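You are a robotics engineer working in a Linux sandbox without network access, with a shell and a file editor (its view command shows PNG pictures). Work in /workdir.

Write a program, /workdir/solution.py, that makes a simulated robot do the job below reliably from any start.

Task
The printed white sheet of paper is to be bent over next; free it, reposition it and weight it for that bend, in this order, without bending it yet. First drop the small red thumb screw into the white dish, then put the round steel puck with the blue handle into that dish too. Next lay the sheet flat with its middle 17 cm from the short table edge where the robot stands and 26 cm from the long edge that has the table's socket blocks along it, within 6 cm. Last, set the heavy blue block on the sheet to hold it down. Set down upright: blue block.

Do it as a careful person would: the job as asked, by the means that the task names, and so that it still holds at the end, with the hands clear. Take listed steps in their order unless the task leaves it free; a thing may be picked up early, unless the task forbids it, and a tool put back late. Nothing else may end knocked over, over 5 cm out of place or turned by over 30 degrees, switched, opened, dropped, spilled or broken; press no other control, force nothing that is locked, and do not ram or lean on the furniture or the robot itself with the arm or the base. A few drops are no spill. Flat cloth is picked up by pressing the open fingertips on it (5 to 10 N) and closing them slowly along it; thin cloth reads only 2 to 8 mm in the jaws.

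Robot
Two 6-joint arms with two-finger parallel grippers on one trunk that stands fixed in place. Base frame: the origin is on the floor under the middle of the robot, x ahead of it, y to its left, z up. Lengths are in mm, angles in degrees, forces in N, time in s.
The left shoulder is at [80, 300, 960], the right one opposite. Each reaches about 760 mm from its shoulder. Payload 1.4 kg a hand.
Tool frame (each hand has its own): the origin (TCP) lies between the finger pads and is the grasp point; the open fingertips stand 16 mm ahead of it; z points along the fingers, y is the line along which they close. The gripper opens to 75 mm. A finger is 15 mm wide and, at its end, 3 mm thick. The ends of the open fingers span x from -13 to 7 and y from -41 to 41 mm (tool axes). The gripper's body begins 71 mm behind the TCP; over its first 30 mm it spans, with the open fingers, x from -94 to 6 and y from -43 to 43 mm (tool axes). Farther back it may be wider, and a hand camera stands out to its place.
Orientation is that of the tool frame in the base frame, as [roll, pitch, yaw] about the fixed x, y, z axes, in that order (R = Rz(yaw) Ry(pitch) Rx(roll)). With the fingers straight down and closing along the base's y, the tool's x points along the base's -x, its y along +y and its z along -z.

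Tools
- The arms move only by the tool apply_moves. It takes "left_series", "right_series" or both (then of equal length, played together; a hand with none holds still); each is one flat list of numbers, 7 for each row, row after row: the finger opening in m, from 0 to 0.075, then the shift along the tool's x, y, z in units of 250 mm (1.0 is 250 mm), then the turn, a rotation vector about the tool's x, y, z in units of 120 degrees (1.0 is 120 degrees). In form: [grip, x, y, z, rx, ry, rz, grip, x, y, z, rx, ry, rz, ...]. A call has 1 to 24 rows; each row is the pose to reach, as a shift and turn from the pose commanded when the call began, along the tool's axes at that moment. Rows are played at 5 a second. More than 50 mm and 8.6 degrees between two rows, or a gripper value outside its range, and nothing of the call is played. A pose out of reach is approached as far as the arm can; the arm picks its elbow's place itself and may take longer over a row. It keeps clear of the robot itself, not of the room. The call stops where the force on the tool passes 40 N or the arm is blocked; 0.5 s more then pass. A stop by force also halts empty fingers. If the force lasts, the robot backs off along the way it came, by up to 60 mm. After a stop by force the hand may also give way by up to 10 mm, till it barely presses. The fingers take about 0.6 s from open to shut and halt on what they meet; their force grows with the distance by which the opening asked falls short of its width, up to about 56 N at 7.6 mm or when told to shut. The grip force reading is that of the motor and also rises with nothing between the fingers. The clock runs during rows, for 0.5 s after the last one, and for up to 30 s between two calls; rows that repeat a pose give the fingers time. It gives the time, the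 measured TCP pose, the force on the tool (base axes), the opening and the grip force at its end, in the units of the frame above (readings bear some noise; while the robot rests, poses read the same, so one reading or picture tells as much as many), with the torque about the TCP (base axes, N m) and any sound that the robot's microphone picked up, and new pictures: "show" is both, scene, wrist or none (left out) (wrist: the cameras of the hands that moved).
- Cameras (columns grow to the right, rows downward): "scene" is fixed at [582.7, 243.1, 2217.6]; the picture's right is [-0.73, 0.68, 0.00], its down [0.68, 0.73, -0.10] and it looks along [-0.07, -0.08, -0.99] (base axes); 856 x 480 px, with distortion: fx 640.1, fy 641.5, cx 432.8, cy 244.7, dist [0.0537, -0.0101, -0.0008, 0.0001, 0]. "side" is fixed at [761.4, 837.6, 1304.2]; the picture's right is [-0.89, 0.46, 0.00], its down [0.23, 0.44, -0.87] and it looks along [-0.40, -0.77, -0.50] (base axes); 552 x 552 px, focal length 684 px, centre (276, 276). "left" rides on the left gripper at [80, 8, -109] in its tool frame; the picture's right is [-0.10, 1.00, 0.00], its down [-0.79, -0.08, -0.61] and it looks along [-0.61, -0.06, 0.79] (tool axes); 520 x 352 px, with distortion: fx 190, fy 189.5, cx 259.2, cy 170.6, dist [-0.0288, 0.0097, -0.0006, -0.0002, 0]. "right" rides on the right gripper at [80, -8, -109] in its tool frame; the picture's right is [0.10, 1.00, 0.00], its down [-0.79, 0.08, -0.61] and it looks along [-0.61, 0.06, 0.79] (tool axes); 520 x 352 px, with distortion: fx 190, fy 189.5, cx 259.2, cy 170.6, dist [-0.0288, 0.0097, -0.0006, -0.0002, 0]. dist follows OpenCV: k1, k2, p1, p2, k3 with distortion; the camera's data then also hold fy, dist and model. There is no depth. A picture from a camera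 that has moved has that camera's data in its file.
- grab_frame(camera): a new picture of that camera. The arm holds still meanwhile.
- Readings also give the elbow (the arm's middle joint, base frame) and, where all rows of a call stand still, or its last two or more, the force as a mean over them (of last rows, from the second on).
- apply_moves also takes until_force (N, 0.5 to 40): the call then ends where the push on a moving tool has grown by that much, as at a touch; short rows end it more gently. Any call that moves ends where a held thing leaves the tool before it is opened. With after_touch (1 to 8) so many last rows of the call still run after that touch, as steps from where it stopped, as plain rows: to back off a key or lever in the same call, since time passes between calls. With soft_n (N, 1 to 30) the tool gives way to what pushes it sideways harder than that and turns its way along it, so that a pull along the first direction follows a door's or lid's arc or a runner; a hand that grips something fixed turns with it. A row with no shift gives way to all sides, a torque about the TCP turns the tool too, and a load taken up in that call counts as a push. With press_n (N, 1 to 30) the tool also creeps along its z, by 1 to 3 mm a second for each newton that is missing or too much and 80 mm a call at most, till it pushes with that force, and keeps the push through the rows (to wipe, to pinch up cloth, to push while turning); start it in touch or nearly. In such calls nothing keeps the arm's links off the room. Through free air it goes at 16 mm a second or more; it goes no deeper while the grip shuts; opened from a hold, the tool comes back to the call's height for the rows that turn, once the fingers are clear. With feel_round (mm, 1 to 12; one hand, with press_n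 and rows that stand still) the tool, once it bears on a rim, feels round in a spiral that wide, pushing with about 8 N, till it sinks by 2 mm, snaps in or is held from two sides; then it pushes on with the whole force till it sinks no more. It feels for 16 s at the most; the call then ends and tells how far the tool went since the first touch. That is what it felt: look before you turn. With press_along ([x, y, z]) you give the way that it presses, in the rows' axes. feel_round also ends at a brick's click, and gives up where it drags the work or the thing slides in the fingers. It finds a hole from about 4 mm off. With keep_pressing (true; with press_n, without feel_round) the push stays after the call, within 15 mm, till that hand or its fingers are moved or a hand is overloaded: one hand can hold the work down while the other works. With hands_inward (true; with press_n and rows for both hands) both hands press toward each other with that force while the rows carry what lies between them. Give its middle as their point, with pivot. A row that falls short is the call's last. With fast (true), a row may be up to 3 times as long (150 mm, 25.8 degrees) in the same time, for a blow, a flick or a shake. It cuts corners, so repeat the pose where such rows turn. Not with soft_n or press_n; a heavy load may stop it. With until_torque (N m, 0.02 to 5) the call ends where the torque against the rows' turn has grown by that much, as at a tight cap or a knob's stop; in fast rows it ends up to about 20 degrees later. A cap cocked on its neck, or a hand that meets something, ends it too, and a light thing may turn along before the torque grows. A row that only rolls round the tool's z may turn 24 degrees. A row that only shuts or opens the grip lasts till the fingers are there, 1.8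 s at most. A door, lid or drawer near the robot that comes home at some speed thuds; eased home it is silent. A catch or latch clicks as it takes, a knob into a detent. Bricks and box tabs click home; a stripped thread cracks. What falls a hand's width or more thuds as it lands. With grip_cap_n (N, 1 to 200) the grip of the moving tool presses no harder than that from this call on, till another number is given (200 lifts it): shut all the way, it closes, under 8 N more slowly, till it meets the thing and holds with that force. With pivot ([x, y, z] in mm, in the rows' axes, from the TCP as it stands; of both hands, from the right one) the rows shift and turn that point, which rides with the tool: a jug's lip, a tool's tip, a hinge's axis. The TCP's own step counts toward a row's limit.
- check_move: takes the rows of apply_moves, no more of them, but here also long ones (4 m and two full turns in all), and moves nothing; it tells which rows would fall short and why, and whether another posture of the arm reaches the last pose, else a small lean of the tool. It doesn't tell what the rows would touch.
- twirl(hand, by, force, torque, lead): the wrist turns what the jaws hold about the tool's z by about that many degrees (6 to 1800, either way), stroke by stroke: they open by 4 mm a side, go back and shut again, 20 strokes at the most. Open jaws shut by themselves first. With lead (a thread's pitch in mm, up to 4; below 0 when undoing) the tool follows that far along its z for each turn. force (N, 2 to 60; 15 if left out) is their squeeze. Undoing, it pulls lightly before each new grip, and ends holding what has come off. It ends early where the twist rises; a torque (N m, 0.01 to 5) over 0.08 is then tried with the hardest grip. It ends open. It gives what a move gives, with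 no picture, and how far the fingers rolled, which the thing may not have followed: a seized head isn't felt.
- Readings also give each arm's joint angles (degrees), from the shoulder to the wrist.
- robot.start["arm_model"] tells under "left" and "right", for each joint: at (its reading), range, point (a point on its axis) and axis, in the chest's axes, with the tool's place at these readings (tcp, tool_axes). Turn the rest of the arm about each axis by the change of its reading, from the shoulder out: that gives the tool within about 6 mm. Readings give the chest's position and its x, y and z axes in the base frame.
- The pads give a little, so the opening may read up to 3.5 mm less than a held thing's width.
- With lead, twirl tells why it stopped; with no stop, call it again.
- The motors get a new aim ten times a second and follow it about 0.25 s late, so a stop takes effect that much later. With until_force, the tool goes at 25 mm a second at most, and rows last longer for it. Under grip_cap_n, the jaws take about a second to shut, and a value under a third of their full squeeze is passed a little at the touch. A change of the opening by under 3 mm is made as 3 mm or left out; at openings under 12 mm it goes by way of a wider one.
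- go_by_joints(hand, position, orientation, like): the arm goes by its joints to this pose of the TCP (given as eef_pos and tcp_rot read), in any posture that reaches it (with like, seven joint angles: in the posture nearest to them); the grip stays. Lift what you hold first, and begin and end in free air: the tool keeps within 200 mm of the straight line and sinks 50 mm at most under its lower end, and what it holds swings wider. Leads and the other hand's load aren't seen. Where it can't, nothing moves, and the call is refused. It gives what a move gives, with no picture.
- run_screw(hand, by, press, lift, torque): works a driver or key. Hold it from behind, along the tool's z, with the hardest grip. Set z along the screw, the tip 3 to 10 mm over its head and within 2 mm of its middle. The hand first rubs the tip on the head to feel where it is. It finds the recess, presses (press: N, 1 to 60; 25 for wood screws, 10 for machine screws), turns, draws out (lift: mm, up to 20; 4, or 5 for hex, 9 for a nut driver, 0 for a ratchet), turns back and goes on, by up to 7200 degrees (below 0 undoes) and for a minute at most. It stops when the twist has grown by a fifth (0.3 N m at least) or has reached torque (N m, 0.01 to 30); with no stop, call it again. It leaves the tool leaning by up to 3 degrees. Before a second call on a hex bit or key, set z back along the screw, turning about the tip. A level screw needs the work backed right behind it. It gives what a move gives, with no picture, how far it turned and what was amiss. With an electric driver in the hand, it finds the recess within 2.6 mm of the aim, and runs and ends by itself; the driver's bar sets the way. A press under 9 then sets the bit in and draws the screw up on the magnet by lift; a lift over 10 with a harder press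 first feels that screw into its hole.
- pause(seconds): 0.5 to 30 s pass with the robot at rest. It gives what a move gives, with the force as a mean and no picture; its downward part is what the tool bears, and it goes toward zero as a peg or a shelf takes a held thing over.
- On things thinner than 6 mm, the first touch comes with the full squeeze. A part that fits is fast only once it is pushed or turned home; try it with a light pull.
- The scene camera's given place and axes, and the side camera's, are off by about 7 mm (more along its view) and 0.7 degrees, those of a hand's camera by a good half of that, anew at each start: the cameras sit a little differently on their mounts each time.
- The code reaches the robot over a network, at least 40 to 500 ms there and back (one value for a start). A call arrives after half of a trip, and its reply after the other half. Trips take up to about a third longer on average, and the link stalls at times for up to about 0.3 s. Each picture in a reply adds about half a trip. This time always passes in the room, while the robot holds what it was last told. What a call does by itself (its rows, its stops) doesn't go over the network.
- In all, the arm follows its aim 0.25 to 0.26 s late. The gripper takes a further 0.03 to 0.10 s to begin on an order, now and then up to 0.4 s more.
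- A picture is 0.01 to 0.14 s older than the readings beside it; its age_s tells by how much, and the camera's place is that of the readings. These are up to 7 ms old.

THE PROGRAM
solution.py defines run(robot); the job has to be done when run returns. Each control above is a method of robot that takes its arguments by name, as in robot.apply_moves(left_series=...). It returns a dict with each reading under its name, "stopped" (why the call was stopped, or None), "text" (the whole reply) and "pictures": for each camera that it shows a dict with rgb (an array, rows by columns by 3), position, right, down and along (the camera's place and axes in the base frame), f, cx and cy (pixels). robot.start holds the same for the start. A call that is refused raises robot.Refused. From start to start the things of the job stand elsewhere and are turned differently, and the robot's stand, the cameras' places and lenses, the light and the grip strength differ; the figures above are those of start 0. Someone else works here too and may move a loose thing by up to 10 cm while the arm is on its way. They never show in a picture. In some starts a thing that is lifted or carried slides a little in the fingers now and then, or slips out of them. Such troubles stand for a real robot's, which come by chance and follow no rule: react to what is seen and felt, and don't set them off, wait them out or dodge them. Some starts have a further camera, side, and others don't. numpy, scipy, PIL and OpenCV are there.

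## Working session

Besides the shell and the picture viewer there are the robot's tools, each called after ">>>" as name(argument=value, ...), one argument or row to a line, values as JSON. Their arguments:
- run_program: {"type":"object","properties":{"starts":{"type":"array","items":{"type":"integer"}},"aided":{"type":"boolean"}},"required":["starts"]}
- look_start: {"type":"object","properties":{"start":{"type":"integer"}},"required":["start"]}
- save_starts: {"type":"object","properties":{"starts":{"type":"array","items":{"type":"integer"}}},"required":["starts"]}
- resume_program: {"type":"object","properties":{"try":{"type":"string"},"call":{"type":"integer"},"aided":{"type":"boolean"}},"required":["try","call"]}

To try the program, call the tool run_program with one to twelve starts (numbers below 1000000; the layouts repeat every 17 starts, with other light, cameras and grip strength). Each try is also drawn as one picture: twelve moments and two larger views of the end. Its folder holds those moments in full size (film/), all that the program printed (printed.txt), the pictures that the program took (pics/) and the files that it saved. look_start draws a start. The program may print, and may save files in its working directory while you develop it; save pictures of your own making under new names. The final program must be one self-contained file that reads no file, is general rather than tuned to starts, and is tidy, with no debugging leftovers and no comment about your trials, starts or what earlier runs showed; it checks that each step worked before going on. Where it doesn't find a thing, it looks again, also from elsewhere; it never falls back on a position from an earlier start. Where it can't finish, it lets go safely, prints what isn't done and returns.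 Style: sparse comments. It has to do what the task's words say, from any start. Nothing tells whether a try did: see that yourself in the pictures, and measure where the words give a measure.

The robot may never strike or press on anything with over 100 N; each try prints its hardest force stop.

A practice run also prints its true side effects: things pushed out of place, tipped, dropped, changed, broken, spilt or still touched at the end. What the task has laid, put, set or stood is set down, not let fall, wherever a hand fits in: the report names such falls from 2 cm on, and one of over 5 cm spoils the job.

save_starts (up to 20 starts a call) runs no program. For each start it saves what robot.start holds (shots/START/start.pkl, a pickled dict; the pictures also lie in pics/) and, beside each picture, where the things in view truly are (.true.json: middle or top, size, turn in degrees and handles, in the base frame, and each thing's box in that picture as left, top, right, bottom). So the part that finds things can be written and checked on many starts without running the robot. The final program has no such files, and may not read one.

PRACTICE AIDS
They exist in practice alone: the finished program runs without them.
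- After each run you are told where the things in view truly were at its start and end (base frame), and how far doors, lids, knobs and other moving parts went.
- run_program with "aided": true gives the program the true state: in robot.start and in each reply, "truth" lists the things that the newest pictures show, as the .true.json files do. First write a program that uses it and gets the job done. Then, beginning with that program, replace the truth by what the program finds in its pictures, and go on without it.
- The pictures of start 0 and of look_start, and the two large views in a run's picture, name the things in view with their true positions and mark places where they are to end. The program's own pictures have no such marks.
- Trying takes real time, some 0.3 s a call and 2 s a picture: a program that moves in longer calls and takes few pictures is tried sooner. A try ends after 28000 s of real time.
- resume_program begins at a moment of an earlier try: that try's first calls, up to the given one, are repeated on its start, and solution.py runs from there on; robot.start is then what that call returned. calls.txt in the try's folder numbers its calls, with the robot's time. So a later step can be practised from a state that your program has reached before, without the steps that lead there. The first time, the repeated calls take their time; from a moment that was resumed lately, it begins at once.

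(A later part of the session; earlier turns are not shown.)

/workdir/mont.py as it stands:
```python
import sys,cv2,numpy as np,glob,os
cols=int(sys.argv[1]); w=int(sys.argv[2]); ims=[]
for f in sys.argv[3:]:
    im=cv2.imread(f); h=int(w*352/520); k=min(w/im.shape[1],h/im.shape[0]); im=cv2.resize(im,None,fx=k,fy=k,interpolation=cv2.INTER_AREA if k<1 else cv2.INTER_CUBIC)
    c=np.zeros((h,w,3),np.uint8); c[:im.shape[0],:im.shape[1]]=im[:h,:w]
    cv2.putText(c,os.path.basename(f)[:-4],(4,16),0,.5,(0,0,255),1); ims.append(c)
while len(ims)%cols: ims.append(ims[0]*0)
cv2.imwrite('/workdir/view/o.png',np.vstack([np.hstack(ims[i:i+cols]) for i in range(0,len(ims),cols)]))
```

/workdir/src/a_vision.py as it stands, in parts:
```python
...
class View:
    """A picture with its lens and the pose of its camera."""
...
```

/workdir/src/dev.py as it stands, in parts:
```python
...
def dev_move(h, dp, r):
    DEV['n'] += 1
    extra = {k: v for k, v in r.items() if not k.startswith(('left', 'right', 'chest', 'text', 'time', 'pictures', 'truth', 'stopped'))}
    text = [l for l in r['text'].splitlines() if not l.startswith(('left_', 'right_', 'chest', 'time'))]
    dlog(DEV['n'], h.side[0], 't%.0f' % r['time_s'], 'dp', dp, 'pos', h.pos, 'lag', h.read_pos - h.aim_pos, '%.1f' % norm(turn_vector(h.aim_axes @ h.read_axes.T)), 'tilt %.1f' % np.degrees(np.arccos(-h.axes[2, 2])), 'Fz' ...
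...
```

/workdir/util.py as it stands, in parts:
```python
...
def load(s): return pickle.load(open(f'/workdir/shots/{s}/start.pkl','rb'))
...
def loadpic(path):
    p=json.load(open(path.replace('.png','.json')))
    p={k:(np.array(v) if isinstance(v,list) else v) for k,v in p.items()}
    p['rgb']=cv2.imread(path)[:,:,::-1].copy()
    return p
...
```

>>> run_program(
  starts=[4,5],
  aided=true,
)

```text
start 4: the program ran to its end; ended at 1151 s after 525 calls; force stops 0; side effects: none; picture: runs/008_start4/film.png
truly, at the start (base frame, mm): thumb screw middle [476.0, -46.0, 814.0], turned 128.0 degrees; porcelain dish middle [463.0, 220.0, 826.0], turned -177.0 degrees; polishing puck middle [534.0, 51.0, 825.0], turned 4.0 degrees; data sheet middle [550.0, -50.0, 800.0], its own corners [[478.0, -217.0, 800.0], [684.0, -173.0, 800.0], [622.0, 117.0, 801.0], [416.0, 73.0, 800.0]], 100% lying open; riser block middle [636.0, 267.0, 827.0], turned 124.0 degrees
truly, at the end (base frame, mm): thumb screw middle [491.0, 221.0, 818.0], turned -80.0 degrees; porcelain dish middle [469.0, 219.0, 826.0], turned -175.0 degrees; polishing puck middle [448.0, 221.0, 837.0], turned 26.0 degrees; data sheet middle [557.0, -238.0, 800.0], its own corners [[483.0, -405.0, 800.0], [689.0, -363.0, 800.0], [630.0, -72.0, 800.0], [425.0, -113.0, 800.0]], 100% lying open; riser block middle [636.0, 267.0, 827.0], turned 124.0 degrees
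truly, parts that move: first detector console store button slides from 0 (shut) to 3 (open) mm: -0 at the start, -0 to -0 on the way, -0 at the end; first detector console power switch turns from -7 (shut) to 7 (open) degrees: -7 at the start, -7 to -7 on the way, -7 at the end; first detector console clear button slides from 0 (shut) to 3 (open) mm: -0 at the start, -0 to -0 on the way, -0 at the end; first detector console lamp knob turns from 0 (shut) to 220 (open) degrees: 0 at the start, 0 to 0 on the way, 0 at the end; first detector console bias knob turns from 0 (shut) to 165 (open) degrees: 0 at the start, 0 to 0 on the way, 0 at the end; first detector console sensor knob turns from 0 (shut) to 165 (open) degrees: 0 at the start, 0 to 0 on the way, 0 at the end
Trouble: the screw is not in the fingers
Trouble: the screw is not in the fingers
Trouble: the screw is not in the fingers
Trouble: the screw is not in the fingers
Trouble: the hand did not settle at the block
Trouble: the hand did not settle at the block
Trouble: the hand did not settle at the block
Trouble: the hand did not settle at the block
Trouble: the hand did not settle at the block
Trouble: the hand did not settle at the block
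Trouble: the hand did not settle at the block
Trouble: the hand did not settle at the block
Trouble: the hand did not settle at the block
Trouble: the hand did not settle at the block
Trouble: the hand did not settle at the block
Trouble: the hand did not settle at the block
Not done: set the block upright on the sheet

start 5: the program ran to its end; ended at 420 s after 237 calls; force stops 0; side effects: none; picture: runs/008_start5/film.png
truly, at the start (base frame, mm): thumb screw middle [596.0, 94.0, 814.0], turned 32.0 degrees; porcelain dish middle [493.0, 258.0, 826.0], turned 92.0 degrees; polishing puck middle [686.0, -95.0, 825.0], turned 73.0 degrees; data sheet middle [600.0, 0.0, 800.0], its own corners [[528.0, -167.0, 800.0], [734.0, -123.0, 800.0], [672.0, 167.0, 801.0], [466.0, 123.0, 800.0]], 100% lying open; riser block middle [713.0, 319.0, 827.0], turned 163.0 degrees
truly, at the end (base frame, mm): thumb screw middle [515.0, 256.0, 818.0], turned 46.0 degrees; porcelain dish middle [499.0, 258.0, 826.0], turned 91.0 degrees; polishing puck middle [485.0, 258.0, 834.0], turned 117.0 degrees; data sheet middle [581.0, -188.0, 800.0], its own corners [[511.0, -356.0, 800.0], [716.0, -310.0, 800.0], [651.0, -20.0, 800.0], [446.0, -67.0, 800.0]], 100% lying open; riser block middle [713.0, 319.0, 827.0], turned 163.0 degrees
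truly, parts that move: first detector console power switch turns from -7 (shut) to 7 (open) degrees: -7 at the start, -7 to -7 on the way, -7 at the end; first detector console store button slides from 0 (shut) to 3 (open) mm: -0 at the start, -0 to -0 on the way, -0 at the end; first detector console lamp knob turns from 0 (shut) to 220 (open) degrees: 0 at the start, 0 to 0 on the way, 0 at the end; first detector console clear button slides from 0 (shut) to 3 (open) mm: -0 at the start, -0 to -0 on the way, -0 at the end; first detector console bias knob turns from 0 (shut) to 165 (open) degrees: 0 at the start, 0 to 0 on the way, 0 at the end; first detector console sensor knob turns from 0 (shut) to 165 (open) degrees: 0 at the start, 0 to 0 on the way, 0 at the end
Trouble: the block has moved
Trouble: the block has moved
Trouble: the block has moved
Trouble: the block has moved
Trouble: the block has moved
Trouble: the block has moved
Trouble: the block has moved
Trouble: the block has moved
Trouble: the block has moved
Trouble: the block has moved
Trouble: the block has moved
Trouble: the block has moved
Trouble: the block has moved
Trouble: the block has moved
Trouble: the block has moved
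Not done: set the block upright on the sheet
```

```bash
cd /workdir; head -75 runs/008_start4/log.txt | cut -c1-220
```

```text
grid [-2.3 6.3]
0 look p0 (75, 132) OK err [0.3 -0.4 -0.1 0.7 -6.5 1.6] innov [0.3 -0.4 -0.1 0.7 -6.5 1.6] m 2
0 look p0 (78, 130) OK err [-0.3 0.4 1.1 1. 0.9 4.1] innov [-0.3 0.4 1.1 1. 0.9 4.1] m 2
1 r t3 dp [48.9 -100.8 59.7] pos [445. -399.8 945.] lag [-2.8 2.4 0.8] 0.7 tilt 11.6 Fz -1.4 g 75.1 el 80 ["right joints allow a turn about the tool's z of: [110.0, -120.0]"]
2 look p1 (104, 175) OK err [-1.4 4. 0.5 0.5 1.3 4.4] innov [-2.4 2.2 0.2 0. 0.5 0.2] m 3
edges [array([378.7, 379.7]), array([-498.7, -499.7])]
3 l t6 dp [-122. 261.9 40.8] pos [265.7 576.4 943.9] lag [-1.7 -2.2 0.5] 0.3 tilt 14.9 Fz -0.8 g 75.1 el 94 ["left joints allow a turn about the tool's z of: [120.0, -120.0]"]
4 r t8 dp [-163.9 -162.9 -5.2] pos [285.2 -560.6 936.7] lag [2.7 -1.5 -2.6] 0.8 tilt 14.7 Fz -0.1 g 75.1 el 101 ["right joints allow a turn about the tool's z of: [120.0, -130.0]"]
5 SCENE p2 443
   92.641014 sheet [548.9 -47.5 800.] yaw 12 err [-1.1 2.5] z 0 tilt None
   [91.8 35.8] dish [463.3 220.5 851.] err [0.3 0.5] z [800. 852.] tilt 0
   screw [476.7 -44.6 804.5] mis 0.3 err [0.7 1.4] z [800. 828.] tilt 0
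   puck [536.2 54.1 824.5] mis 0.5 err [2.2 3.1] z [800. 850.] tilt 0
   block [636.3 268.3 822.] yaw 123 mis 1.0 err [0.3 1.3] z [800. 855.] tilt 0 124.0
PICK screw left -39.58470031083321 34 3.185138108143154
6 l t16 dp [169.3 -590.3 -24.] pos [443.3 -42.1 932.7] lag [0.4 2.8 2.9] 0.4 tilt 34.2 Fz -2.6 g 75.1 el 70 ["left joints allow a turn about the tool's z of: [120.0, -120.0]"]
7 look p3 (60, 146) OK err [-6.3 -12.6 9.2 -3.4 -4.7 2.] innov [-1.7 2.7 -4.5 0.7 0.2 0.3] m 2
   screw [477. -45.1 804.5] mis 0.3 err [1. 0.9] z [800. 828.] tilt 0
   puck [540.6 53.7 824.5] mis 0.5 err [6.6 2.7] z [800. 850.] tilt 0
   block NONE [636.0, 267.0, 827.0]
   screw [477. -45.1 804.5] mis 0.3 err [1. 0.9] z [800. 828.] tilt 0
   rise 91 miss [24.2 18.5 -6.1] plan -40 28 1
8 l t19 dp [12.4 13.5 -49.2] pos [453. -30.1 877.2] lag [-2. -1.2 3.2] 0.2 tilt 28.0 Fz -1.8 g 46.1 el 66 ["left joints allow a turn about the tool's z of: [110.0, -120.0]"]
9 look p4 (32, 127) OK err [-6.9 -12.4 7.1 -3.1 -4.7 1.8] innov [-1.9 0.4 0.1 -0. 0.2 -0.2] m 2
   screw [477.2 -45.2 804.5] mis 0.3 err [1.2 0.8] z [800. 828.] tilt 0
   by direction [-0.1 0. -0.1]
   rise 50 miss [-0.7 4.7 -1.7] plan -40 28 1
10 l t20 dp [15.8 -7. -26.1] pos [466. -34.5 852.3] lag [-3.1 0.9 4.6] 0.2 tilt 27.7 Fz 0.6 g 46.1 el 62 ["left joints allow a turn about the tool's z of: [110.0, -120.0]"]
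11 look p5 (7, 113) no err [-6.7 -12.3 7. -3.1 -4.7 1.8] innov [0. 0. 0. 0. 0. 0.] m 2
   screw [476.6 -45.9 804.5] mis 0.3 err [0.6 0.1] z [800. 828.] tilt 0
   by direction [0.6 0.7 -0.1]
   rise 22 miss [-1.3 -2. 2.] plan -40 28 1
12 l t22 dp [7.2 -8.7 -16.2] pos [474.5 -41.7 835.2] lag [-2.5 1.8 3.6] 0.4 tilt 27.8 Fz 0.5 g 46.1 el 59 ["left joints allow a turn about the tool's z of: [110.0, -120.0]"]
13 look p6 (9, 109) no err [-6.1 -11.7 7. -3.1 -4.7 1.8] innov [0. 0. 0. 0. 0. 0.] m 2
   screw [476.7 -46.1 804.5] mis 0.3 err [0.7 -0.1] z [800. 828.] tilt 0
   by direction [0.5 0.8 -0.2]
   rise 7 miss [-0.5 -2. -0.9] plan -40 28 1
14 l t24 dp [2. -4.2 -6.] pos [478. -44.3 829.6] lag [-1.4 2.6 4.2] 0.6 tilt 27.9 Fz 0.9 g 46.1 el 57 ["left joints allow a turn about the tool's z of: [110.0, -120.0]"]
   rise 0 miss [0.5 -1.2 0.4] plan -40 28 1
15 l t27 dp [0. 0. 0.] pos [480.6 -46.9 830.6] lag [2.7 -2.6 0.6] 0.5 tilt 28.8 Fz -0.1 g 0.0 el 57 ["left joints allow a turn about the tool's z of: [110.0, -120.0]"]
TROUBLE the screw is not in the fingers
   AT RELEASE screw [477.6 -44.4 800.] err [62.6 20.6] z [797. 824.] tilt 90
17 l t29 dp [0. 0. 0.] pos [480.7 -46.8 830.6] lag [2.7 -2.5 0.6] 0.5 tilt 28.8 Fz 1.7 g 15.9 el 57 ["left joints allow a turn about the tool's z of: [110.0, -120.0]"]
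18 l t31 dp [-7.4 6.1 72.5] pos [469.9 -38.5 885.9] lag [-0.3 -0.5 -15.9] 1.2 tilt 27.1 Fz -3.3 g 15.9 el 51 ["left joints allow a turn about the tool's z of: [110.0, -120.0]"]
19 l t35 dp [-191.2 598.8 54.1] pos [277.2 589.5 947.3] lag [2.8 -3.5 12.6] 0.5 tilt 16.9 Fz -1.9 g 15.9 el 92 ["left joints allow a turn about the tool's z of: [120.0, -120.0]"]
20 SCENE p8 443
   92.67307 sheet [548.9 -47.5 800.] yaw 12 err [-1.1 2.5] z 0 tilt None
   [91.9 36.3] dish [463.3 220.5 851.] err [0.3 0.5] z [800. 852.] tilt 0
   screw [406.6 -64.8 812.] yaw 187 LYING mis 0.3 err [-8.4 0.2] z [797. 824.] tilt 90
   puck [536.1 54.1 824.5] mis 0.5 err [2.1 3.1] z [800. 850.] tilt 0
   block [636.3 268.2 822.] yaw 124 mis 1.0 err [0.3 1.2] z [800. 855.] tilt 0 124.0
PICK screw left 7.167572427906222 30 7.075761762857561
21 l t43 dp [76.7 -660.3 -29.1] pos [354.1 -108.4 925.9] lag [1.8 -0.3 14.4] 0.4 tilt 28.4 Fz 0.0 g 75.1 el 54 ["left joints allow a turn about the tool's z of: [180.0, -60.0]"]
22 look p9 (76, 128) OK err [-8.6 -18.7 2.7 -4.3 -4. 1.9] innov [0.5 0.1 -4.2 0.6 0.2 0.3] m 3
   screw [413.8 -62.3 804.5] mis 0.2 err [-1.2 2.7] z [797. 824.] tilt 90
   puck [541.4 58.6 824.5] mis 1.7 err [7.4 7.6] z [800. 850.] tilt 0
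   block [638.3 271.9 822.] yaw 123 mis 1.7 err [2.3 4.9] z [800. 855.] tilt 0 124.0
   screw [413.8 -62.3 804.5] mis 0.2 err [-1.2 2.7] z [797. 824.] tilt 90
   rise 99 miss [-9.2 37.5 -6.2] plan -46 24 0
23 l t46 dp [17.7 88.2 6.4] pos [373.8 -20.5 920.9] lag [1.4 -3.7 6.8] 0.7 tilt 25.3 Fz 1.0 g 75.1 el 81 ["left joints allow a turn about the tool's z of: [110.0, -120.0]"]
24 look p10 (43, 107) OK err [-8.8 -16.6 6.3 -3.7 -4.4 1.7] innov [-2.2 -0.9 3. -0.4 -0.2 -0.4] m 4
   screw [411.8 -70. 804.5] mis 0.9 err [-3.2 -5.] z [797. 824.] tilt 90
   puck [542.8 53.2 824.5] mis 0.5 err [8.8 2.2] z [800. 850.] tilt 0
   block NONE [636.0, 267.0, 827.0]
   screw [411.8 -70. 804.5] mis 0.9 err [-3.2 -5.] z [797. 824.] tilt 90
   rise 99 miss [-5. -4.9 -2.7] plan -46 24 0
25 l t49 dp [19.5 -26.8 -44.9] pos [389. -44.6 885.6] lag [-1.3 -0.5 13.9] 0.3 tilt 24.4 Fz -1.8 g 46.1 el 75 ["left joints allow a turn about the tool's z of: [110.0, -120.0]"]
26 look p11 (22, 109) OK err [-7.6 -15. 6. -3.5 -4.4 1.8] innov [0.6 1.2 0.3 -0. -0. 0.1] m 4
   screw [406.8 -64.5 812.] yaw 220 LYING mis 0.3 err [-8.2 0.5] z [797. 824.] tilt 90
   by direction [0.3 0.3 -0.1]
   rise 50 miss [-1.4 -2.6 8.1] plan -46 24 0
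27 l t50 dp [12.8 -17.3 -34.8] pos [402.9 -59.7 851.2] lag [-1. 0.4 14.4] 0.5 tilt 24.0 Fz 0.3 g 46.1 el 70 ["left joints allow a turn about the tool's z of: [110.0, -120.0]"]
28 look p12 (7, 82) no err [-7.4 -14.8 5.7 -3.5 -4.4 1.8] innov [0. 0. 0. 0. 0. 0.] m 4
   screw [406.9 -65.9 812.] yaw 225 LYING mis 0.4 err [-8.1 -0.9] z [797. 824.] tilt 90
   by direction [0.4 1.7 -1.2]
```

```bash
cd /workdir && sed -i "s/('left_', 'right_', 'chest', 'time')/('left', 'right', 'chest', 'time')/" src/dev.py; cat > lg.sh <<'E'
sed 's/ \["\(left\|right\) joints allow[^"]*"\]//' /workdir/runs/$1/log.txt
E
chmod +x lg.sh; ./lg.sh 008_start4 | grep -n -E "PICK|TROUBLE|RELEASE" | head -30;  ./lg.sh 008_start4 | sed -n 76,110p
```

```text
15:PICK screw left -39.58470031083321 34 3.185138108143154
41:TROUBLE the screw is not in the fingers
42:   AT RELEASE screw [477.6 -44.4 800.] err [62.6 20.6] z [797. 824.] tilt 90
52:PICK screw left 7.167572427906222 30 7.075761762857561
85:TROUBLE the screw is not in the fingers
86:   AT RELEASE screw [412.1 -69.7 800.] err [7.1 -1.7] z [796. 825.] tilt 94
96:PICK screw left -22.306407471579398 26 2.7940215825910855
129:TROUBLE the screw is not in the fingers
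130:   AT RELEASE screw [401.1 -68.7 800.] err [-1.9 0.3] z [793. 826.] tilt 102
140:PICK screw left -38.760229139282586 24 1.140441142072382
166:TROUBLE the screw is not in the fingers
167:   AT RELEASE screw [399. -62.4 800.] err [-1. 6.6] z [790. 827.] tilt 113
177:PICK screw left -51.42164746128219 24 0.7273005967833456
217:   AT RELEASE screw [480.3 215.8 804.2] err [-1.7 -1.2] z [801. 829.] tilt 91
227:PICK puck left -27.308360954439525 32 2.6181377271834587
266:   AT RELEASE puck [461.1 212.5 822.] err [7.1 -2.5] z [820. 872.] tilt 2
298:PICK block left -56.98108277651845 52 51.14819346556516
374:TROUBLE the hand did not settle at the block
382:PICK block left -56.71893461324841 50 45.51958133895999
459:TROUBLE the hand did not settle at the block
467:PICK block left -56.80717099119422 50 45.733422089940376
545:TROUBLE the hand did not settle at the block
553:PICK block left -56.73887478841388 50 45.87286399169419
630:TROUBLE the hand did not settle at the block
638:PICK block left -56.79432664441153 50 46.278130278922525
715:TROUBLE the hand did not settle at the block
723:PICK block left -56.84004634472601 50 47.0982378190737
799:TROUBLE the hand did not settle at the block
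807:PICK block left -56.78181837328511 50 47.39867076292804
886:TROUBLE the hand did not settle at the block
   rise 22 miss [-1.6 -2.1 -0.4] plan -46 24 0
29 l t52 dp [5.6 -8.9 -14.] pos [410.3 -66.9 836.8] lag [0.4 0.4 15.2] 0.5 tilt 24.0 Fz 0.0 g 46.1 el 66
30 look p13 (9, 69) no err [-7. -13.2 4.5 -3.5 -4.4 1.8] innov [0. 0. 0. 0. 0. 0.] m 4
   screw [406.4 -63.4 812.] yaw 225 LYING mis 0.4 err [-8.6 1.6] z [797. 824.] tilt 90
   by direction [0. 0.2 -0.2]
   rise 7 miss [1. -1.2 0.2] plan -46 24 0
31 l t54 dp [1.4 -3.3 -7.5] pos [411.3 -69.8 828.8] lag [-0. 0.7 15.1] 0.6 tilt 23.7 Fz -0.4 g 46.1 el 65
   rise 0 miss [-0.5 0.2 0.] plan -46 24 0
32 l t57 dp [0. 0. 0.] pos [414.8 -72.4 829.8] lag [3.5 -2.7 0.5] 0.6 tilt 24.8 Fz 1.0 g 0.0 el 65
TROUBLE the screw is not in the fingers
   AT RELEASE screw [412.1 -69.7 800.] err [7.1 -1.7] z [796. 825.] tilt 94
34 l t59 dp [0. 0. 0.] pos [415. -72.3 829.8] lag [3.7 -2.6 0.5] 0.6 tilt 24.8 Fz 0.5 g 15.9 el 65
35 l t61 dp [-5.8 6.1 73.2] pos [407.2 -63.1 886.6] lag [1.8 0.3 -15.3] 1.0 tilt 23.2 Fz -2.2 g 15.9 el 58
36 l t66 dp [-128.5 623.5 53.4] pos [275.2 591.4 950.3] lag [0. -4.8 13.] 0.4 tilt 16.2 Fz -2.8 g 15.9 el 91
37 SCENE p15 443
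   92.67467 sheet [548.9 -47.5 800.] yaw 12 err [-1.1 2.5] z 0 tilt None
   [91.9 35.9] dish [463.3 220.5 851.] err [0.3 0.5] z [800. 852.] tilt 0
   screw [396.2 -63.6 812.] yaw 158 LYING mis 0.3 err [-7.8 4.4] z [797. 824.] tilt 90
   puck [536.2 54. 824.5] mis 0.5 err [2.2 3.] z [800. 850.] tilt 0
   block [636.4 268.3 822.] yaw 123 mis 1.0 err [0.4 1.3] z [800. 855.] tilt 0 124.0
PICK screw left -22.306407471579398 26 2.7940215825910855
38 l t72 dp [70.7 -635.2 -31.5] pos [348.3 -82.1 924.9] lag [0.6 -1.9 14.1] 0.6 tilt 26.0 Fz -2.7 g 74.8 el 70
39 look p16 (57, 117) OK err [-8.2 -18.1 5.4 -3.9 -4. 2.2] innov [0.6 0.1 -1. 0.4 0. 0.4] m 5
   screw [402.2 -65. 804.5] mis 0.2 err [-1.8 3.] z [797. 824.] tilt 90
   puck [546.2 56.7 824.5] mis 0.6 err [12.2 5.7] z [800. 850.] tilt 0
   block NONE [636.0, 267.0, 827.0]
   screw [402.2 -65. 804.5] mis 0.2 err [-1.8 3.] z [797. 824.] tilt 90
   rise 99 miss [11.8 36. -12.2] plan -47 24 0
40 l t75 dp [12.5 60.3 4.] pos [360.9 -21.3 920.1] lag [-1.3 -3.5 7.] 0.7 tilt 23.3 Fz 0.5 g 74.8 el 81
41 look p17 (45, 116) OK err [-8.8 -16.9 5.9 -3.5 -4.5 1.9] innov [-2. -0.7 1.2 -0.2 -0.2 -0.3] m 5
   screw [400.7 -69. 804.5] mis 0.4 err [-3.3 -1.] z [797. 824.] tilt 90
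   puck [544.3 53.1 824.5] mis 0.3 err [10.3 2.1] z [800. 850.] tilt 0
   block NONE [636.0, 267.0, 827.0]
   screw [400.7 -69. 804.5] mis 0.4 err [-3.3 -1.] z [797. 824.] tilt 90
   rise 99 miss [-5.9 -1.2 -4.8] plan -47 24 0
```

```bash
cd /workdir && ./lg.sh 008_start4 | sed -n '200,226p;252,335p' | grep -v "by dir"
```

```text
78 l t135 dp [2.3 -4.2 -7.6] pos [395.9 -61.5 828.8] lag [-0.6 -0.4 13.8] 0.3 tilt 24.0 Fz -0.2 g 46.1 el 74
   rise 0 miss [0.7 -0.4 -0.6] plan -47 24 0
79 l t138 dp [0. 0. 0.] pos [397.3 -61.5 828.1] lag [1.4 0. -0.7] 0.1 tilt 24.1 Fz 1.2 g 4.3 el 73
80 l t139 dp [3.7 -3.9 7.5] pos [398.8 -64.2 830.7] lag [-0.8 1.2 -5.8] 0.9 tilt 24.6 Fz -1.5 g 4.3 el 73
81 l t141 dp [-1.5 2.7 23.4] pos [398.1 -62.3 845.7] lag [-0.2 0.3 -13.9] 1.1 tilt 23.9 Fz -2.4 g 4.3 el 70
82 l t142 dp [-0.7 0.8 8.4] pos [397.7 -61. 853.8] lag [0.2 0.8 -14.2] 1.4 tilt 23.8 Fz -2.1 g 4.3 el 70
83 l t146 dp [43.2 286.1 49.3] pos [451.6 234.7 911.8] lag [4.5 -3. -6.2] 0.5 tilt 25.2 Fz 0.3 g 4.3 el 97
84 look p33 (72, 158) OK err [-1.5 -4.1 9.2 -0.6 -6.2 1.8] innov [0.3 -4.7 3.6 -0.3 -0.7 -0.1] m 6
   [65.7 0.] dish [464. 220.5 851.] err [1. 0.5] z [800. 852.] tilt 0
85 l t148 dp [28.6 -12.7 -25.4] pos [475.7 221.8 894.2] lag [-0.2 1.7 -1.2] 0.3 tilt 24.3 Fz -0.7 g 4.3 el 90
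86 l t149 dp [4.7 -4.6 -28.1] pos [484.6 216.8 870.9] lag [4.1 1.4 3.4] 0.5 tilt 24.7 Fz 1.7 g 4.3 el 90
87 l t151 dp [-4.2 0.5 -26.8] pos [480.5 215.7 843.9] lag [4.4 -0.1 3.3] 0.9 tilt 24.4 Fz 2.2 g 4.3 el 94
88 l t152 dp [0. 0. -5.] pos [480.9 215.6 838.4] lag [4.8 -0.2 2.8] 0.8 tilt 24.3 Fz 2.2 g 4.3 el 94
89 l t153 dp [-0.2 0. -5.] pos [480.4 215.5 834.] lag [4.5 -0.3 3.4] 0.8 tilt 24.4 Fz 2.6 g 4.3 el 95
90 l t154 dp [0.1 0.1 -5.] pos [480.3 215.5 831.9] lag [4.4 -0.4 6.3] 0.8 tilt 24.4 Fz 3.6 g 4.3 el 95
91 l t155 dp [0.1 0.1 -5.] pos [480.5 215.7 831.8] lag [4.5 -0.3 11.2] 0.8 tilt 24.4 Fz 5.2 g 4.3 el 95
92 l t156 dp [4.5 -0.3 11.2] pos [481.8 215.5 832.3] lag [1.3 -0.2 0.3] 0.2 tilt 24.6 Fz 0.5 g 4.3 el 95
   AT RELEASE screw [480.3 215.8 804.2] err [-1.7 -1.2] z [801. 829.] tilt 91
94 l t158 dp [0. 0. 0.] pos [482.1 215.6 832.3] lag [1.5 -0.1 0.3] 0.3 tilt 24.7 Fz 0.7 g 20.3 el 95
95 l t160 dp [-8.2 1.6 73.2] pos [473.8 218.1 894.1] lag [1. 0.8 -10.6] 0.6 tilt 23.8 Fz -2.1 g 20.3 el 89
96 l t164 dp [-195.2 342.3 45.9] pos [273. 578.7 944.8] lag [3. -4.5 8.] 0.6 tilt 15.6 Fz 0.2 g 20.3 el 94
97 SCENE p35 442
   92.657616 sheet [548.9 -47.5 800.] yaw 12 err [-1.1 2.5] z 0 tilt None
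   [91.1 35.9] dish [464.6 220.6 851.] err [0.6 0.6] z [800. 852.] tilt 0
   screw [475.2 225. 808.5] IN err [-6.8 5.] z [801. 828.] tilt 90
   puck [536.1 54.1 824.5] mis 0.5 err [2.1 3.1] z [800. 850.] tilt 0
   block [636.4 268.3 822.] yaw 123 mis 1.0 err [0.4 1.3] z [800. 855.] tilt 0 124.0
108 l t183 dp [8.1 -4.2 13.1] pos [544.7 48.3 839.] lag [-1. 1.7 -9.4] 1.2 tilt 31.5 Fz -0.5 g 19.7 el 62
109 l t184 dp [-4.3 0.5 23.] pos [539.1 49.1 850.3] lag [-2.5 2.1 -20.4] 2.0 tilt 29.8 Fz -4.0 g 19.7 el 59
110 l t186 dp [1.3 -0.3 11.7] pos [541. 48.4 863.6] lag [-1.9 1.6 -19.1] 2.2 tilt 30.4 Fz -3.5 g 19.7 el 57
111 l t189 dp [-97.9 177.1 47.4] pos [447.6 228.5 922.1] lag [0.7 -2.3 -8.6] 1.2 tilt 31.6 Fz -0.7 g 19.7 el 104
112 look p40 (64, 143) OK err [-2.2 -3.9 12. -0.8 -6.2 1.9] innov [-1.2 -1.9 5.3 -0.2 -0.7 0.] m 6
   [47.5 0.] dish [465.2 220.8 851.] err [1.2 0.8] z [800. 852.] tilt 0
113 l t191 dp [5.8 -12.1 -29.4] pos [452.1 216.3 905.9] lag [0.7 -0. -0.5] 0.2 tilt 31.7 Fz 0.5 g 19.7 el 105
114 l t193 dp [-0. -1.8 -25.9] pos [452.6 215.1 880.] lag [1.3 0.7 -0.1] 0.2 tilt 30.6 Fz 0.7 g 19.7 el 107
115 l t194 dp [-0.5 -0.6 -22.] pos [455.2 214.1 860.2] lag [4.7 0.3 1.7] 0.7 tilt 31.4 Fz 0.5 g 19.7 el 109
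116 l t195 dp [0. 0. -5.] pos [456.4 213.9 858.5] lag [5.9 0.1 4.9] 0.9 tilt 31.6 Fz 4.0 g 19.7 el 110
117 l t196 dp [-0.6 0.1 -5.] pos [456.7 213.4 858.4] lag [6.8 -0.4 9.7] 1.3 tilt 31.8 Fz 6.1 g 19.7 el 110
118 l t197 dp [-0.7 0.3 -5.] pos [460.3 212.6 858.] lag [11.3 -1.6 13.9] 2.7 tilt 32.8 Fz 6.7 g 19.7 el 110
119 l t198 dp [-2.5 0.8 -5.] pos [461. 212.1 857.8] lag [14.6 -2.8 18.8] 4.0 tilt 32.7 Fz 6.9 g 19.7 el 110
120 l t200 dp [14.6 -2.8 18.8] pos [462.4 212. 858.1] lag [1.3 -0.2 0.3] 0.2 tilt 32.6 Fz 1.8 g 19.7 el 109
   AT RELEASE puck [461.1 212.5 822.] err [7.1 -2.5] z [820. 872.] tilt 2
122 l t201 dp [0. 0. 0.] pos [462.3 211.5 858.1] lag [1.3 -0.6 0.3] 0.2 tilt 32.7 Fz 1.6 g 35.7 el 109
123 l t204 dp [-10.6 2.2 71.8] pos [451.6 214.4 918.3] lag [0.6 0.1 -10.9] 0.9 tilt 31.8 Fz -2.3 g 35.7 el 103
124 l t207 dp [-173. 346. 21.7] pos [273.4 580.3 942.5] lag [3.1 -3.5 9.1] 0.3 tilt 15.9 Fz 1.2 g 35.7 el 94
125 SCENE p42 444
   93.83876 sheet [551.8 -46.9 800.] yaw 12 err [1.8 3.1] z 0 tilt None
   [80.8 37.2] dish [468.6 219.5 851.] err [-0.4 0.5] z [800. 852.] tilt 0
   screw [486. 225.4 808.5] IN err [-5. 4.4] z [806. 830.] tilt 90
   puck [449.2 228.3 828.5] IN err [1.2 7.3] z [800. 875.] tilt 33
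   block [636.4 268.3 822.] yaw 123 mis 1.0 err [0.4 1.3] z [800. 855.] tilt 0 124.0
126 r t215 dp [217.2 441.7 -16.1] pos [496.6 -128.8 925.8] lag [2.7 -5.4 2.8] 0.7 tilt 18.8 Fz -2.3 g 75.1 el 67
127 look p43 (109, 376) OK err [-1.1 -3.2 -0.5 -1.3 1.2 4.1] innov [2.3 -2.6 -0.1 -0.6 0.1 -0.2] m 4
   94.46902 sheet [552.1 -48.2 800.] yaw 12 err [2.1 1.8] z 0 tilt None
128 r t218 dp [52.8 24.7 -68.7] pos [554.4 -105.8 859.2] lag [4.6 -4.8 4.2] 0.9 tilt 18.5 Fz -1.8 g 49.9 el 48
129 r t220 dp [-2.6 -0.9 -32.1] pos [552.3 -105.9 829.6] lag [4.8 -4.1 6.7] 0.8 tilt 17.9 Fz 2.6 g 49.9 el 54
130 r t221 dp [0. 0. -5.] pos [552.6 -105.3 825.9] lag [0.4 0.6 1.3] 1.0 tilt 18.1 Fz 1.4 g 49.9 el 54
131 r t222 dp [-0.2 -0.3 -5.] pos [552.4 -105.5 821.] lag [0.2 0.6 1.4] 1.0 tilt 17.9 Fz 1.7 g 49.9 el 55
132 r t223 dp [-0.1 -0.2 -5.] pos [554.2 -105.9 820.2] lag [2.2 0.4 5.6] 1.3 tilt 18.2 Fz 2.3 g 49.9 el 55
133 r t224 dp [-1. -0. -5.] pos [554.6 -104.8 819.9] lag [3.5 1.6 10.3] 1.9 tilt 18.5 Fz 6.6 g 49.9 el 55
134 r t225 dp [-10.5 -4.3 -17.6] pos [554.4 -104.5 819.1] lag [13.8 6. 27.1] 4.9 tilt 18.4 Fz 8.0 g 49.9 el 55
135 r t230 dp [-3.6 -187.2 0.8] pos [565.8 -283.9 818.7] lag [28.1 11.4 26.4] 7.2 tilt 21.3 Fz 9.4 g 49.9 el 74
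136 r t232 dp [-14.1 -12.4 1.2] pos [554.8 -298.9 818.2] lag [31.2 8.8 24.6] 8.1 tilt 19.3 Fz 7.9 g 49.9 el 76
137 r t234 dp [31.3 8.3 24.6] pos [557.3 -297. 819.2] lag [2.4 2.5 1.2] 1.2 tilt 20.5 Fz 4.5 g 49.9 el 76
138 r t235 dp [9.2 0.2 12.] pos [560.6 -297. 820.9] lag [-3.5 2.4 -9.1] 0.5 tilt 21.2 Fz -0.7 g 49.9 el 76
139 r t237 dp [0. 0. 40.] pos [559.1 -297.2 852.6] lag [-4.7 2.1 -17.4] 1.0 tilt 20.7 Fz -2.9 g 49.9 el 72
140 r t240 dp [-280.4 -263.3 87.4] pos [282.8 -553.1 948.9] lag [3.4 1.5 10.2] 0.5 tilt 16.3 Fz -1.5 g 49.9 el 101
141 SCENE p44 445
   91.287025 sheet [557.3 -236.7 800.] yaw 10 err [0.3 1.3] z 0 tilt None
   [80.9 33.5] dish [468.6 219.6 851.] err [-0.4 0.6] z [800. 852.] tilt 0
   screw [485.7 225.6 808.5] IN err [-5.3 4.6] z [806. 830.] tilt 90
   puck [449.3 228.3 828.5] IN err [1.3 7.3] z [800. 875.] tilt 33
   block [636.2 268.3 822.] yaw 123 mis 1.0 err [0.2 1.3] z [800. 855.] tilt 0 124.0
PICK block left -56.98108277651845 52 51.14819346556516
142 l t248 dp [336. -266.2 -20.1] pos [614.2 304.7 927.3] lag [1.6 1.2 11.7] 0.9 tilt 47.5 Fz -1.8 g 74.8 el 44
143 look p45 (49, 127) OK err [7.7 0.9 4. 0.7 -4.6 1.] innov [11.9 -3.7 -3.5 -0.5 -0.2 -0.5] m 6
   block [636.8 268.2 822.] yaw 125 mis 0.7 err [0.8 1.2] z [800. 855.] tilt 0 124.0
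   block [636.8 268.2 822.] yaw 125 mis 0.7 err [0.8 1.2] z [800. 855.] tilt 0 124.0
   rise 92 miss [17.1 -9.2 -14.2] plan 35 32 9
144 l t253 dp [-34.5 -64.4 -3.8] pos [594.3 228.8 923.5] lag [2.1 0.5 11.9] 0.6 tilt 36.1 Fz -1.1 g 74.8 el 61
145 look p46 (76, 144) OK err [4.6 -4.3 8.5 -0.8 -5.8 1.7] innov [-5.2 1.8 1.2 0.4 1. 0.2] m 6
   block [630.3 264.2 822.] yaw 35 mis 2.1 err [-5.7 -2.8] z [800. 855.] tilt 0 124.0
   block [630.3 264.2 822.] yaw 35 mis 2.1 err [-5.7 -2.8] z [800. 855.] tilt 0 124.0
   rise 92 miss [4. 4.3 2.2] plan -55 42 10
146 l t257 dp [9.6 78.5 -4.7] pos [595.2 312.6 917.3] lag [0.9 -2.8 11.5] 0.7 tilt 39.3 Fz -0.7 g 74.8 el 60
147 look p47 (84, 179) OK err [2.8 -0.1 7.8 0.6 -5.4 1.2] innov [0.5 -2.6 1.5 -0.4 -1.4 -0.3] m 6
   block [636.8 267.8 822.] yaw 124 mis 0.8 err [0.8 0.8] z [800. 855.] tilt 0 124.0
   block [636.8 267.8 822.] yaw 124 mis 0.8 err [0.8 0.8] z [800. 855.] tilt 0 124.0
   rise 92 miss [-2.3 9.3 2.2] plan 34 32 11
148 l t262 dp [-4.1 -73.2 1.2] pos [595.2 233. 922.] lag [2. -0.2 11.3] 0.7 tilt 35.9 Fz -2.3 g 74.8 el 60
149 look p48 (72, 152) OK err [5.2 -4.1 8.7 -0.8 -5.8 1.6] innov [-0.1 2.4 -1.1 0.3 1.3 0.2] m 6
   block [630.8 264.4 822.] yaw 34 mis 1.8 err [-5.2 -2.6] z [800. 855.] tilt 0 124.0
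   block [630.8 264.4 822.] yaw 34 mis 1.8 err [-5.2 -2.6] z [800. 855.] tilt 0 124.0
   rise 92 miss [7.9 3.9 -5.] plan -56 42 11
150 l t266 dp [4.9 74.6 -0.8] pos [597.9 313.6 917.5] lag [2. -3.3 11.4] 0.6 tilt 39.0 Fz -0.7 g 74.8 el 57
151 look p49 (80, 179) OK err [3.9 -0.6 6.7 0.6 -5.2 1.1] innov [0.8 -3.1 0.5 -0.3 -1.1 -0.3] m 6
   block [636.8 267.9 822.] yaw 125 mis 0.8 err [0.8 0.9] z [800. 855.] tilt 0 124.0
   block [636.8 267.9 822.] yaw 125 mis 0.8 err [0.8 0.9] z [800. 855.] tilt 0 124.0
   rise 92 miss [-1.6 8.2 0.3] plan 35 32 10
152 l t271 dp [-6.6 -74. 2.] pos [594.4 232.5 923.3] lag [2.3 -0.6 12.1] 0.9 tilt 36.1 Fz 0.3 g 74.8 el 60
153 look p50 (67, 140) OK err [5. -3.7 8.5 -0.8 -5.8 1.6] innov [-0.8 3.5 -0.8 0.3 1.2 0.2] m 6
   block [630.4 264.1 822.] yaw 36 mis 2.1 err [-5.6 -2.9] z [800. 855.] tilt 0 124.0
   block [630.4 264.1 822.] yaw 36 mis 2.1 err [-5.6 -2.9] z [800. 855.] tilt 0 124.0
   rise 92 miss [8.6 2.2 -3.2] plan -54 40 10
154 l t275 dp [4.1 72.4 -2.5] pos [595.1 313.2 917.4] lag [1.5 -2.2 12.] 0.3 tilt 37.5 Fz -0.6 g 74.8 el 58
155 look p51 (84, 178) OK err [3.8 -0.6 7.1 0.5 -5.4 1.2] innov [0.5 -3.3 1.1 -0.3 -1.3 -0.2] m 6
   block [636.5 268.4 822.] yaw 125 mis 0.8 err [0.5 1.4] z [800. 855.] tilt 0 124.0
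   block [636.5 268.4 822.] yaw 125 mis 0.8 err [0.5 1.4] z [800. 855.] tilt 0 124.0
   rise 92 miss [-2.2 8.5 1.4] plan 35 32 10
156 l t279 dp [-4.3 -72.6 1.5] pos [593.9 232.7 922.4] lag [2.3 -0.3 12.] 0.6 tilt 36.1 Fz -2.7 g 74.8 el 60
157 look p52 (71, 147) OK err [4.9 -4. 9. -0.8 -5.8 1.6] innov [-0.6 3. -0.6 0.3 1.3 0.2] m 6
```

```bash
cd /workdir && cat >> util.py <<'E'
def runviews(run):
    import sys,glob,os; sys.path.insert(0,'/workdir/src')
    from a_vision import View
    R=f'/workdir/runs/{run}'; files=[f for f in sorted(glob.glob(R+'/pics/*.png')) if not os.path.basename(f).startswith('000')]
    out=[]
    for d in pickle.load(open(R+'/views.pkl','rb')):
        if d['pic']>len(files): continue
        f=files[d['pic']-1] if d['pic'] else f"{R}/pics/000_{d['side']}.png"
        assert d['side'] in f,(f,d['side'],d['pic'])
        d['file']=f; d['run']=run; out.append(d)
    return out
def asview(d):
    from a_vision import View
    v=View(loadpic(d['file'])); v.pos,v.axes,v.white,v.holes=d['pos'],d['axes'],d['white'],d['holes']; return v
NM=dict(screw='thumb screw',puck='polishing puck',block='riser block',dish='porcelain dish',sheet='data sheet')
E
cat > pm.py <<'E'
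import sys,glob,os,subprocess
# pm.py cols width run:p1,p2 ...
fs=[]
for a in sys.argv[3:]:
    run,ps=a.split(':'); files=[f for f in sorted(glob.glob(f'/workdir/runs/{run}/pics/*.png')) if not os.path.basename(f).startswith('000')]
    fs+=[files[int(p)-1] for p in ps.split(',')]
subprocess.run(['python3','/workdir/mont.py',*sys.argv[1:3],*fs])
E
ls runs/008_start4/pics/*.png | wc -l; ./lg.sh 008_start4 | grep "look p" | tail -1; ./lg.sh 008_start5 | grep -n -E "PICK|TROUBLE|RELEASE" | head -12;  ./lg.sh 008_start5 | awk '/PICK block/{c++} c==1'
```

```text
240
523 look p235 (79, 170) OK err [4.4 -0.7 7. 0.6 -5.2 1.1] innov [0.9 -2.7 -0.3 -0.2 -0.3 -0.3] m 6
18:PICK screw left -20.224736020687246 40 4.85045446425112
65:   AT RELEASE screw [515.5 257.5 807.7] err [-3.5 -0.5] z [807. 836.] tilt 2
75:PICK puck right 17.417273540292747 54 40.59099427405381
114:   AT RELEASE puck [523.8 5.1 799.9] err [8.8 12.1] z [800. 853.] tilt 3
124:PICK puck left -32.43379346346277 36 3.3
185:   AT RELEASE puck [492.1 255.5 813.7] err [2.1 -3.5] z [813. 864.] tilt 1
217:PICK block left -15.688429225278027 54 72.17046672084494
232:TROUBLE the block has moved
240:PICK block left -15.907757612753672 54 73.56270125705414
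255:TROUBLE the block has moved
263:PICK block left -15.894163651311324 54 71.03161857488917
278:TROUBLE the block has moved
PICK block left -15.688429225278027 54 72.17046672084494
118 l t188 dp [406.9 -231.2 -24.6] pos [684.1 332.9 928.4] lag [-1.1 1. 11.] 0.7 tilt 53.7 Fz -1.7 g 75.0 el 59
119 look p31 (46, 118) OK err [-3. 1.3 4.5 -0.4 -2. 0.1] innov [-0. 0.6 -1.5 -0.6 -0.5 -0.1] m 2
   block [712.2 318.8 822.] yaw 164 mis 0.7 err [-0.8 -0.2] z [800. 855.] tilt 0 163.0
   block NONE [713.0, 319.0, 827.0]
   block [712.2 318.8 822.] yaw 164 mis 0.7 err [-0.8 -0.2] z [800. 855.] tilt 0 163.0
   rise 92 miss [19.8 -6.4 -15.6] plan -16 54 45
120 l t190 dp [-0.7 -6.2 -48.9] pos [686. 327.4 883.3] lag [1.9 1.2 16.3] 1.2 tilt 54.7 Fz 2.5 g 75.0 el 65
121 look p32 (32, 110) OK err [-4. 2.6 6.7 0. -1.3 0.7] innov [-0.7 1.4 2.1 0.4 0.8 0.7] m 2
   block [712.4 320. 822.] yaw -18 mis 0.9 err [-0.6 1.] z [800. 855.] tilt 0 163.0
   by direction [-0.3 -1.1 0.1]
   rise 50 miss [6.9 -0.9 3.2] plan -16 54 45
122 l t192 dp [14.5 -5.1 -35.5] pos [696.2 322.8 843.9] lag [-1.5 1.5 10.2] 0.5 tilt 52.8 Fz 0.3 g 75.0 el 60
123 look p33 (21, 96) no err [-4.3 1.4 6.7 0. -1.3 0.7] innov [0. 0. 0. 0. 0. 0.] m 2
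   block NONE [713.0, 319.0, 827.0]
TROUBLE the block has moved
124 l t196 dp [-417.6 237.7 96.1] pos [281.6 560. 930.2] lag [3.3 -5.7 -5.7] 0.5 tilt 15.3 Fz -1.2 g 75.0 el 102
125 SCENE p34 429
   89.01644 sheet [603.4 -187.7 800.] yaw 12 err [22.4 0.3] z 0 tilt None
   [83.5 34.1] dish [521.9 256.7 851.] err [22.9 -1.3] z [800. 852.] tilt 0
   screw [543.2 254. 808.5] IN err [28.2 -2.] z [804. 832.] tilt 0
   puck [508.1 262.4 828.5] IN err [23.1 4.4] z [801. 867.] tilt 18
   block [736.8 318.8 822.] yaw -16 mis 0.9 err [23.8 -0.2] z [800. 855.] tilt 0 163.0
```

```bash
cd /workdir && python3 pm.py 3 520 008_start4:45,46,47 008_start5:31,32,33 008_start4:9,10,12; ./lg.sh 008_start5 | sed -n '1,30p;75,114p' | grep -v "by dir"
```

```text
grid [-4.2 4.9]
0 look p0 (45, 88) OK err [-0.9 0. -0.3 -0.3 -2.4 0.1] innov [-0.9 0. -0.3 -0.3 -2.4 0.1] m 2
0 look p0 (67, 103) OK err [4.3 -0.1 -2.4 1.8 0.7 1.5] innov [4.3 -0.1 -2.4 1.8 0.7 1.5] m 0
1 r t3 dp [44.5 -103.9 62.9] pos [446.2 -399.5 945.7] lag [-1.7 3.4 1.4] 0.6 tilt 12.1 Fz -0.6 g 75.0 el 80
2 look p1 (89, 118) OK err [-2.1 2.9 -1.1 1.9 0.7 1.9] innov [-7.9 2.5 2. 0.3 0.4 0.] m 1
edges [array([426.8, 427.8, 426.8]), array([-451.1])]
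3 r t4 dp [20.7 62.5 -2.7] pos [458.6 -339.2 945.8] lag [-1.6 -0.3 2.1] 0.4 tilt 12.1 Fz -1.5 g 75.0 el 78
4 look p2 (105, 138) OK err [-2.7 -0.3 -1. 1.7 0.9 1.6] innov [-0.2 -2.4 0.1 -0.1 -0.1 -0.3] m 2
edges [array([426.8, 427.8, 426.8, 427.8]), array([-451.1, -450.1])]
5 l t8 dp [-116.8 261.5 55.1] pos [273.8 565.2 943.] lag [-1.7 -2.4 1.1] 0.4 tilt 14.8 Fz -2.5 g 75.0 el 98
6 r t10 dp [-179.8 -218.9 -5.8] pos [283.1 -555.2 936.2] lag [0.2 2.1 -2.7] 0.3 tilt 14.5 Fz -0.8 g 75.0 el 102
7 SCENE p3 426
   93.16039 sheet [624.7 0.9 800.] yaw 12 err [24.7 0.9] z 0 tilt None
   [91.1 35.1] dish [516.3 257.5 851.] err [23.3 -0.5] z [800. 852.] tilt 0
   screw [619.8 93.8 804.5] mis 0.3 err [23.8 -0.2] z [800. 828.] tilt 0
   puck [712. -95.5 824.5] mis 0.3 err [26. -0.5] z [800. 850.] tilt 0
   block [736.7 318.8 822.] yaw -16 mis 0.9 err [23.7 -0.2] z [800. 855.] tilt 0 163.0
PICK screw left -20.224736020687246 40 4.85045446425112
8 l t18 dp [295.4 -455.8 -23.2] pos [573.6 104.9 926.] lag [1. 2.8 2.2] 0.7 tilt 40.6 Fz -0.8 g 75.0 el 72
9 look p4 (41, 202) OK err [-1.3 1. 3.3 -1.1 -2. -0.3] innov [0.9 3.7 -3.3 -0. 0.1 -0.2] m 2
   screw [595.8 95.1 804.5] mis 0.2 err [-0.2 1.1] z [800. 828.] tilt 0
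   puck [695.5 -106.8 824.5] mis 0.7 err [9.5 -11.8] z [800. 850.] tilt 0
   block [710.7 308.5 822.] yaw 23 mis 3.0 err [-2.3 -10.5] z [800. 855.] tilt 0 163.0
   screw NONE [596.0, 94.0, 814.0]
   screw [595.8 95.1 804.5] mis 0.2 err [-0.2 1.1] z [800. 828.] tilt 0
   rise 91 miss [24.5 -4.9 -17.5] plan -21 34 3
10 l t21 dp [-6.7 -2.7 -43.6] pos [568.2 105.1 881.1] lag [1. 2.3 5.1] 1.0 tilt 34.4 Fz 0.0 g 46.0 el 68
11 look p5 (40, 203) OK err [-4.7 -0.2 5.2 -0.5 -1.7 0.2] innov [-3.8 -1. 2.7 0.7 0.2 0.5] m 2
   screw [594.9 93.6 804.5] mis 0.2 err [-1.1 -0.4] z [800. 828.] tilt 0
PICK puck right 17.417273540292747 54 40.59099427405381
38 r t63 dp [381. 444.7 -15.8] pos [665.4 -120.2 923.5] lag [1.5 -2.4 1.6] 0.7 tilt 54.6 Fz -1.3 g 75.0 el 68
39 look p12 (37, 218) OK err [-0.6 -1.4 -5.8 -1.5 1.5 2.] innov [-2.2 1. -2.6 -0.9 0.7 -0.3] m 2
   puck [692.2 -88.8 824.5] mis 0.9 err [6.2 6.2] z [800. 850.] tilt 0
   block [710.3 320.7 822.] yaw 164 mis 1.0 err [-2.7 1.7] z [800. 855.] tilt 0 163.0
   puck NONE [686.0, -95.0, 825.0]
   puck [692.2 -88.8 824.5] mis 0.9 err [6.2 6.2] z [800. 850.] tilt 0
   rise 85 miss [9.1 20.2 -11.2] plan 18 52 30
40 r t65 dp [0.5 20.8 -35.9] pos [661.8 -99.2 884.5] lag [-0.7 -3.2 1.1] 0.3 tilt 51.4 Fz 0.9 g 50.0 el 67
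41 look p13 (35, 336) no err [-0.3 -1.4 -5.8 -1.4 1.5 2.] innov [0. 0. 0. 0. 0. 0.] m 2
   puck [697.8 -84.6 824.5] mis 1.0 err [11.8 10.4] z [800. 850.] tilt 0
   rise 50 miss [-4.1 2. 0.6] plan 18 52 30
42 r t67 dp [18.2 8.2 -25.2] pos [679.4 -93.1 857.3] lag [-1. -3.1 1.5] 0.4 tilt 51.8 Fz 0.2 g 50.0 el 60
43 look p14 (32, 373) no err [-0.6 -3.6 -8.2 -1.4 1.5 2.] innov [0. 0. 0. 0. 0. 0.] m 2
   puck [695.9 -87.2 824.5] mis 0.9 err [9.9 7.8] z [800. 850.] tilt 0
   rise 22 miss [-1. 0.1 0.] plan 18 52 30
44 r t69 dp [9.1 3.1 -14.3] pos [690.3 -89.5 842.4] lag [1.1 -2.4 1.9] 0.3 tilt 52.3 Fz 0.0 g 50.0 el 56
45 look p15 (4, 332) no err [-0.8 -3.9 -9.3 -1.5 1.5 2.] innov [0. 0. 0. 0. 0. 0.] m 2
   puck [693.8 -88.1 824.5] mis 0.7 err [7.8 6.9] z [800. 850.] tilt 0
   rise 7 miss [1.3 0.1 -1.6] plan 18 52 30
46 r t70 dp [2. 0.7 -7.1] pos [692.5 -88. 835.8] lag [1.2 -1.6 2.7] 0.4 tilt 52.2 Fz 1.9 g 50.0 el 55
   rise 0 miss [0.9 -0.7 0.1] plan 18 52 30
47 r t73 dp [0. 0. 0.] pos [694.1 -87.6 837.5] lag [1.7 0.5 1.7] 0.7 tilt 52.6 Fz 0.6 g 19.6 el 54
48 r t75 dp [12.9 4.4 27.4] pos [701.4 -85.3 849.4] lag [-3.9 -1.6 -13.7] 1.8 tilt 54.8 Fz -2.1 g 19.6 el 53
49 r t76 dp [-7.3 -2.3 14.1] pos [692.4 -88.3 848.7] lag [-5.2 -2.2 -28.7] 2.7 tilt 51.7 Fz -2.7 g 19.6 el 52
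50 r t77 dp [1.7 0.7 14.8] pos [694.5 -87.4 863.5] lag [-4.5 -2. -28.7] 2.8 tilt 52.5 Fz -2.9 g 19.6 el 50
51 r t80 dp [-176.1 89.1 -0.] pos [523.9 3.9 871.3] lag [-1.7 -1.9 -20.2] 2.3 tilt 53.0 Fz -1.9 g 19.6 el 100
52 r t82 dp [-4.8 -3.3 -23.9] pos [520.7 1.7 861.2] lag [-0.5 -1. -6.1] 1.0 tilt 54.0 Fz 0.9 g 19.6 el 104
53 r t83 dp [0. 0. -5.] pos [520.9 2. 859.4] lag [-0.4 -0.8 -2.9] 0.6 tilt 54.3 Fz 1.6 g 19.6 el 104
54 r t84 dp [-0.1 -0.1 -5.] pos [519.6 2.1 852.3] lag [-1.6 -0.7 -4.9] 0.6 tilt 54.0 Fz 1.5 g 19.6 el 105
55 r t85 dp [0.5 -0.2 -5.] pos [519.9 2.1 845.8] lag [-1.9 -0.5 -6.3] 0.9 tilt 53.7 Fz 0.6 g 19.6 el 105
56 r t86 dp [0.4 -0.2 -5.] pos [521.7 2.6 844.2] lag [-0.6 0.2 -2.9] 0.7 tilt 54.2 Fz 1.0 g 19.6 el 105
57 r t87 dp [-0.5 -0.4 -5.] pos [521.1 2.3 838.2] lag [-0.8 0.2 -3.8] 0.6 tilt 54.1 Fz 1.3 g 19.6 el 105
58 r t88 dp [-0.2 -0.3 -5.] pos [523.3 4. 837.4] lag [1.6 2.2 0.5] 0.3 tilt 54.9 Fz 1.3 g 19.6 el 105
59 r t89 dp [-1.3 -1.1 -5.] pos [523.5 4.3 837.4] lag [3.1 3.6 5.5] 1.3 tilt 55.0 Fz 3.0 g 19.6 el 105
60 r t90 dp [3.1 3.6 5.5] pos [524.2 5.3 837.4] lag [0.6 1. 0.1] 0.3 tilt 55.3 Fz 1.2 g 19.6 el 105
   AT RELEASE puck [523.8 5.1 799.9] err [8.8 12.1] z [800. 853.] tilt 3
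```

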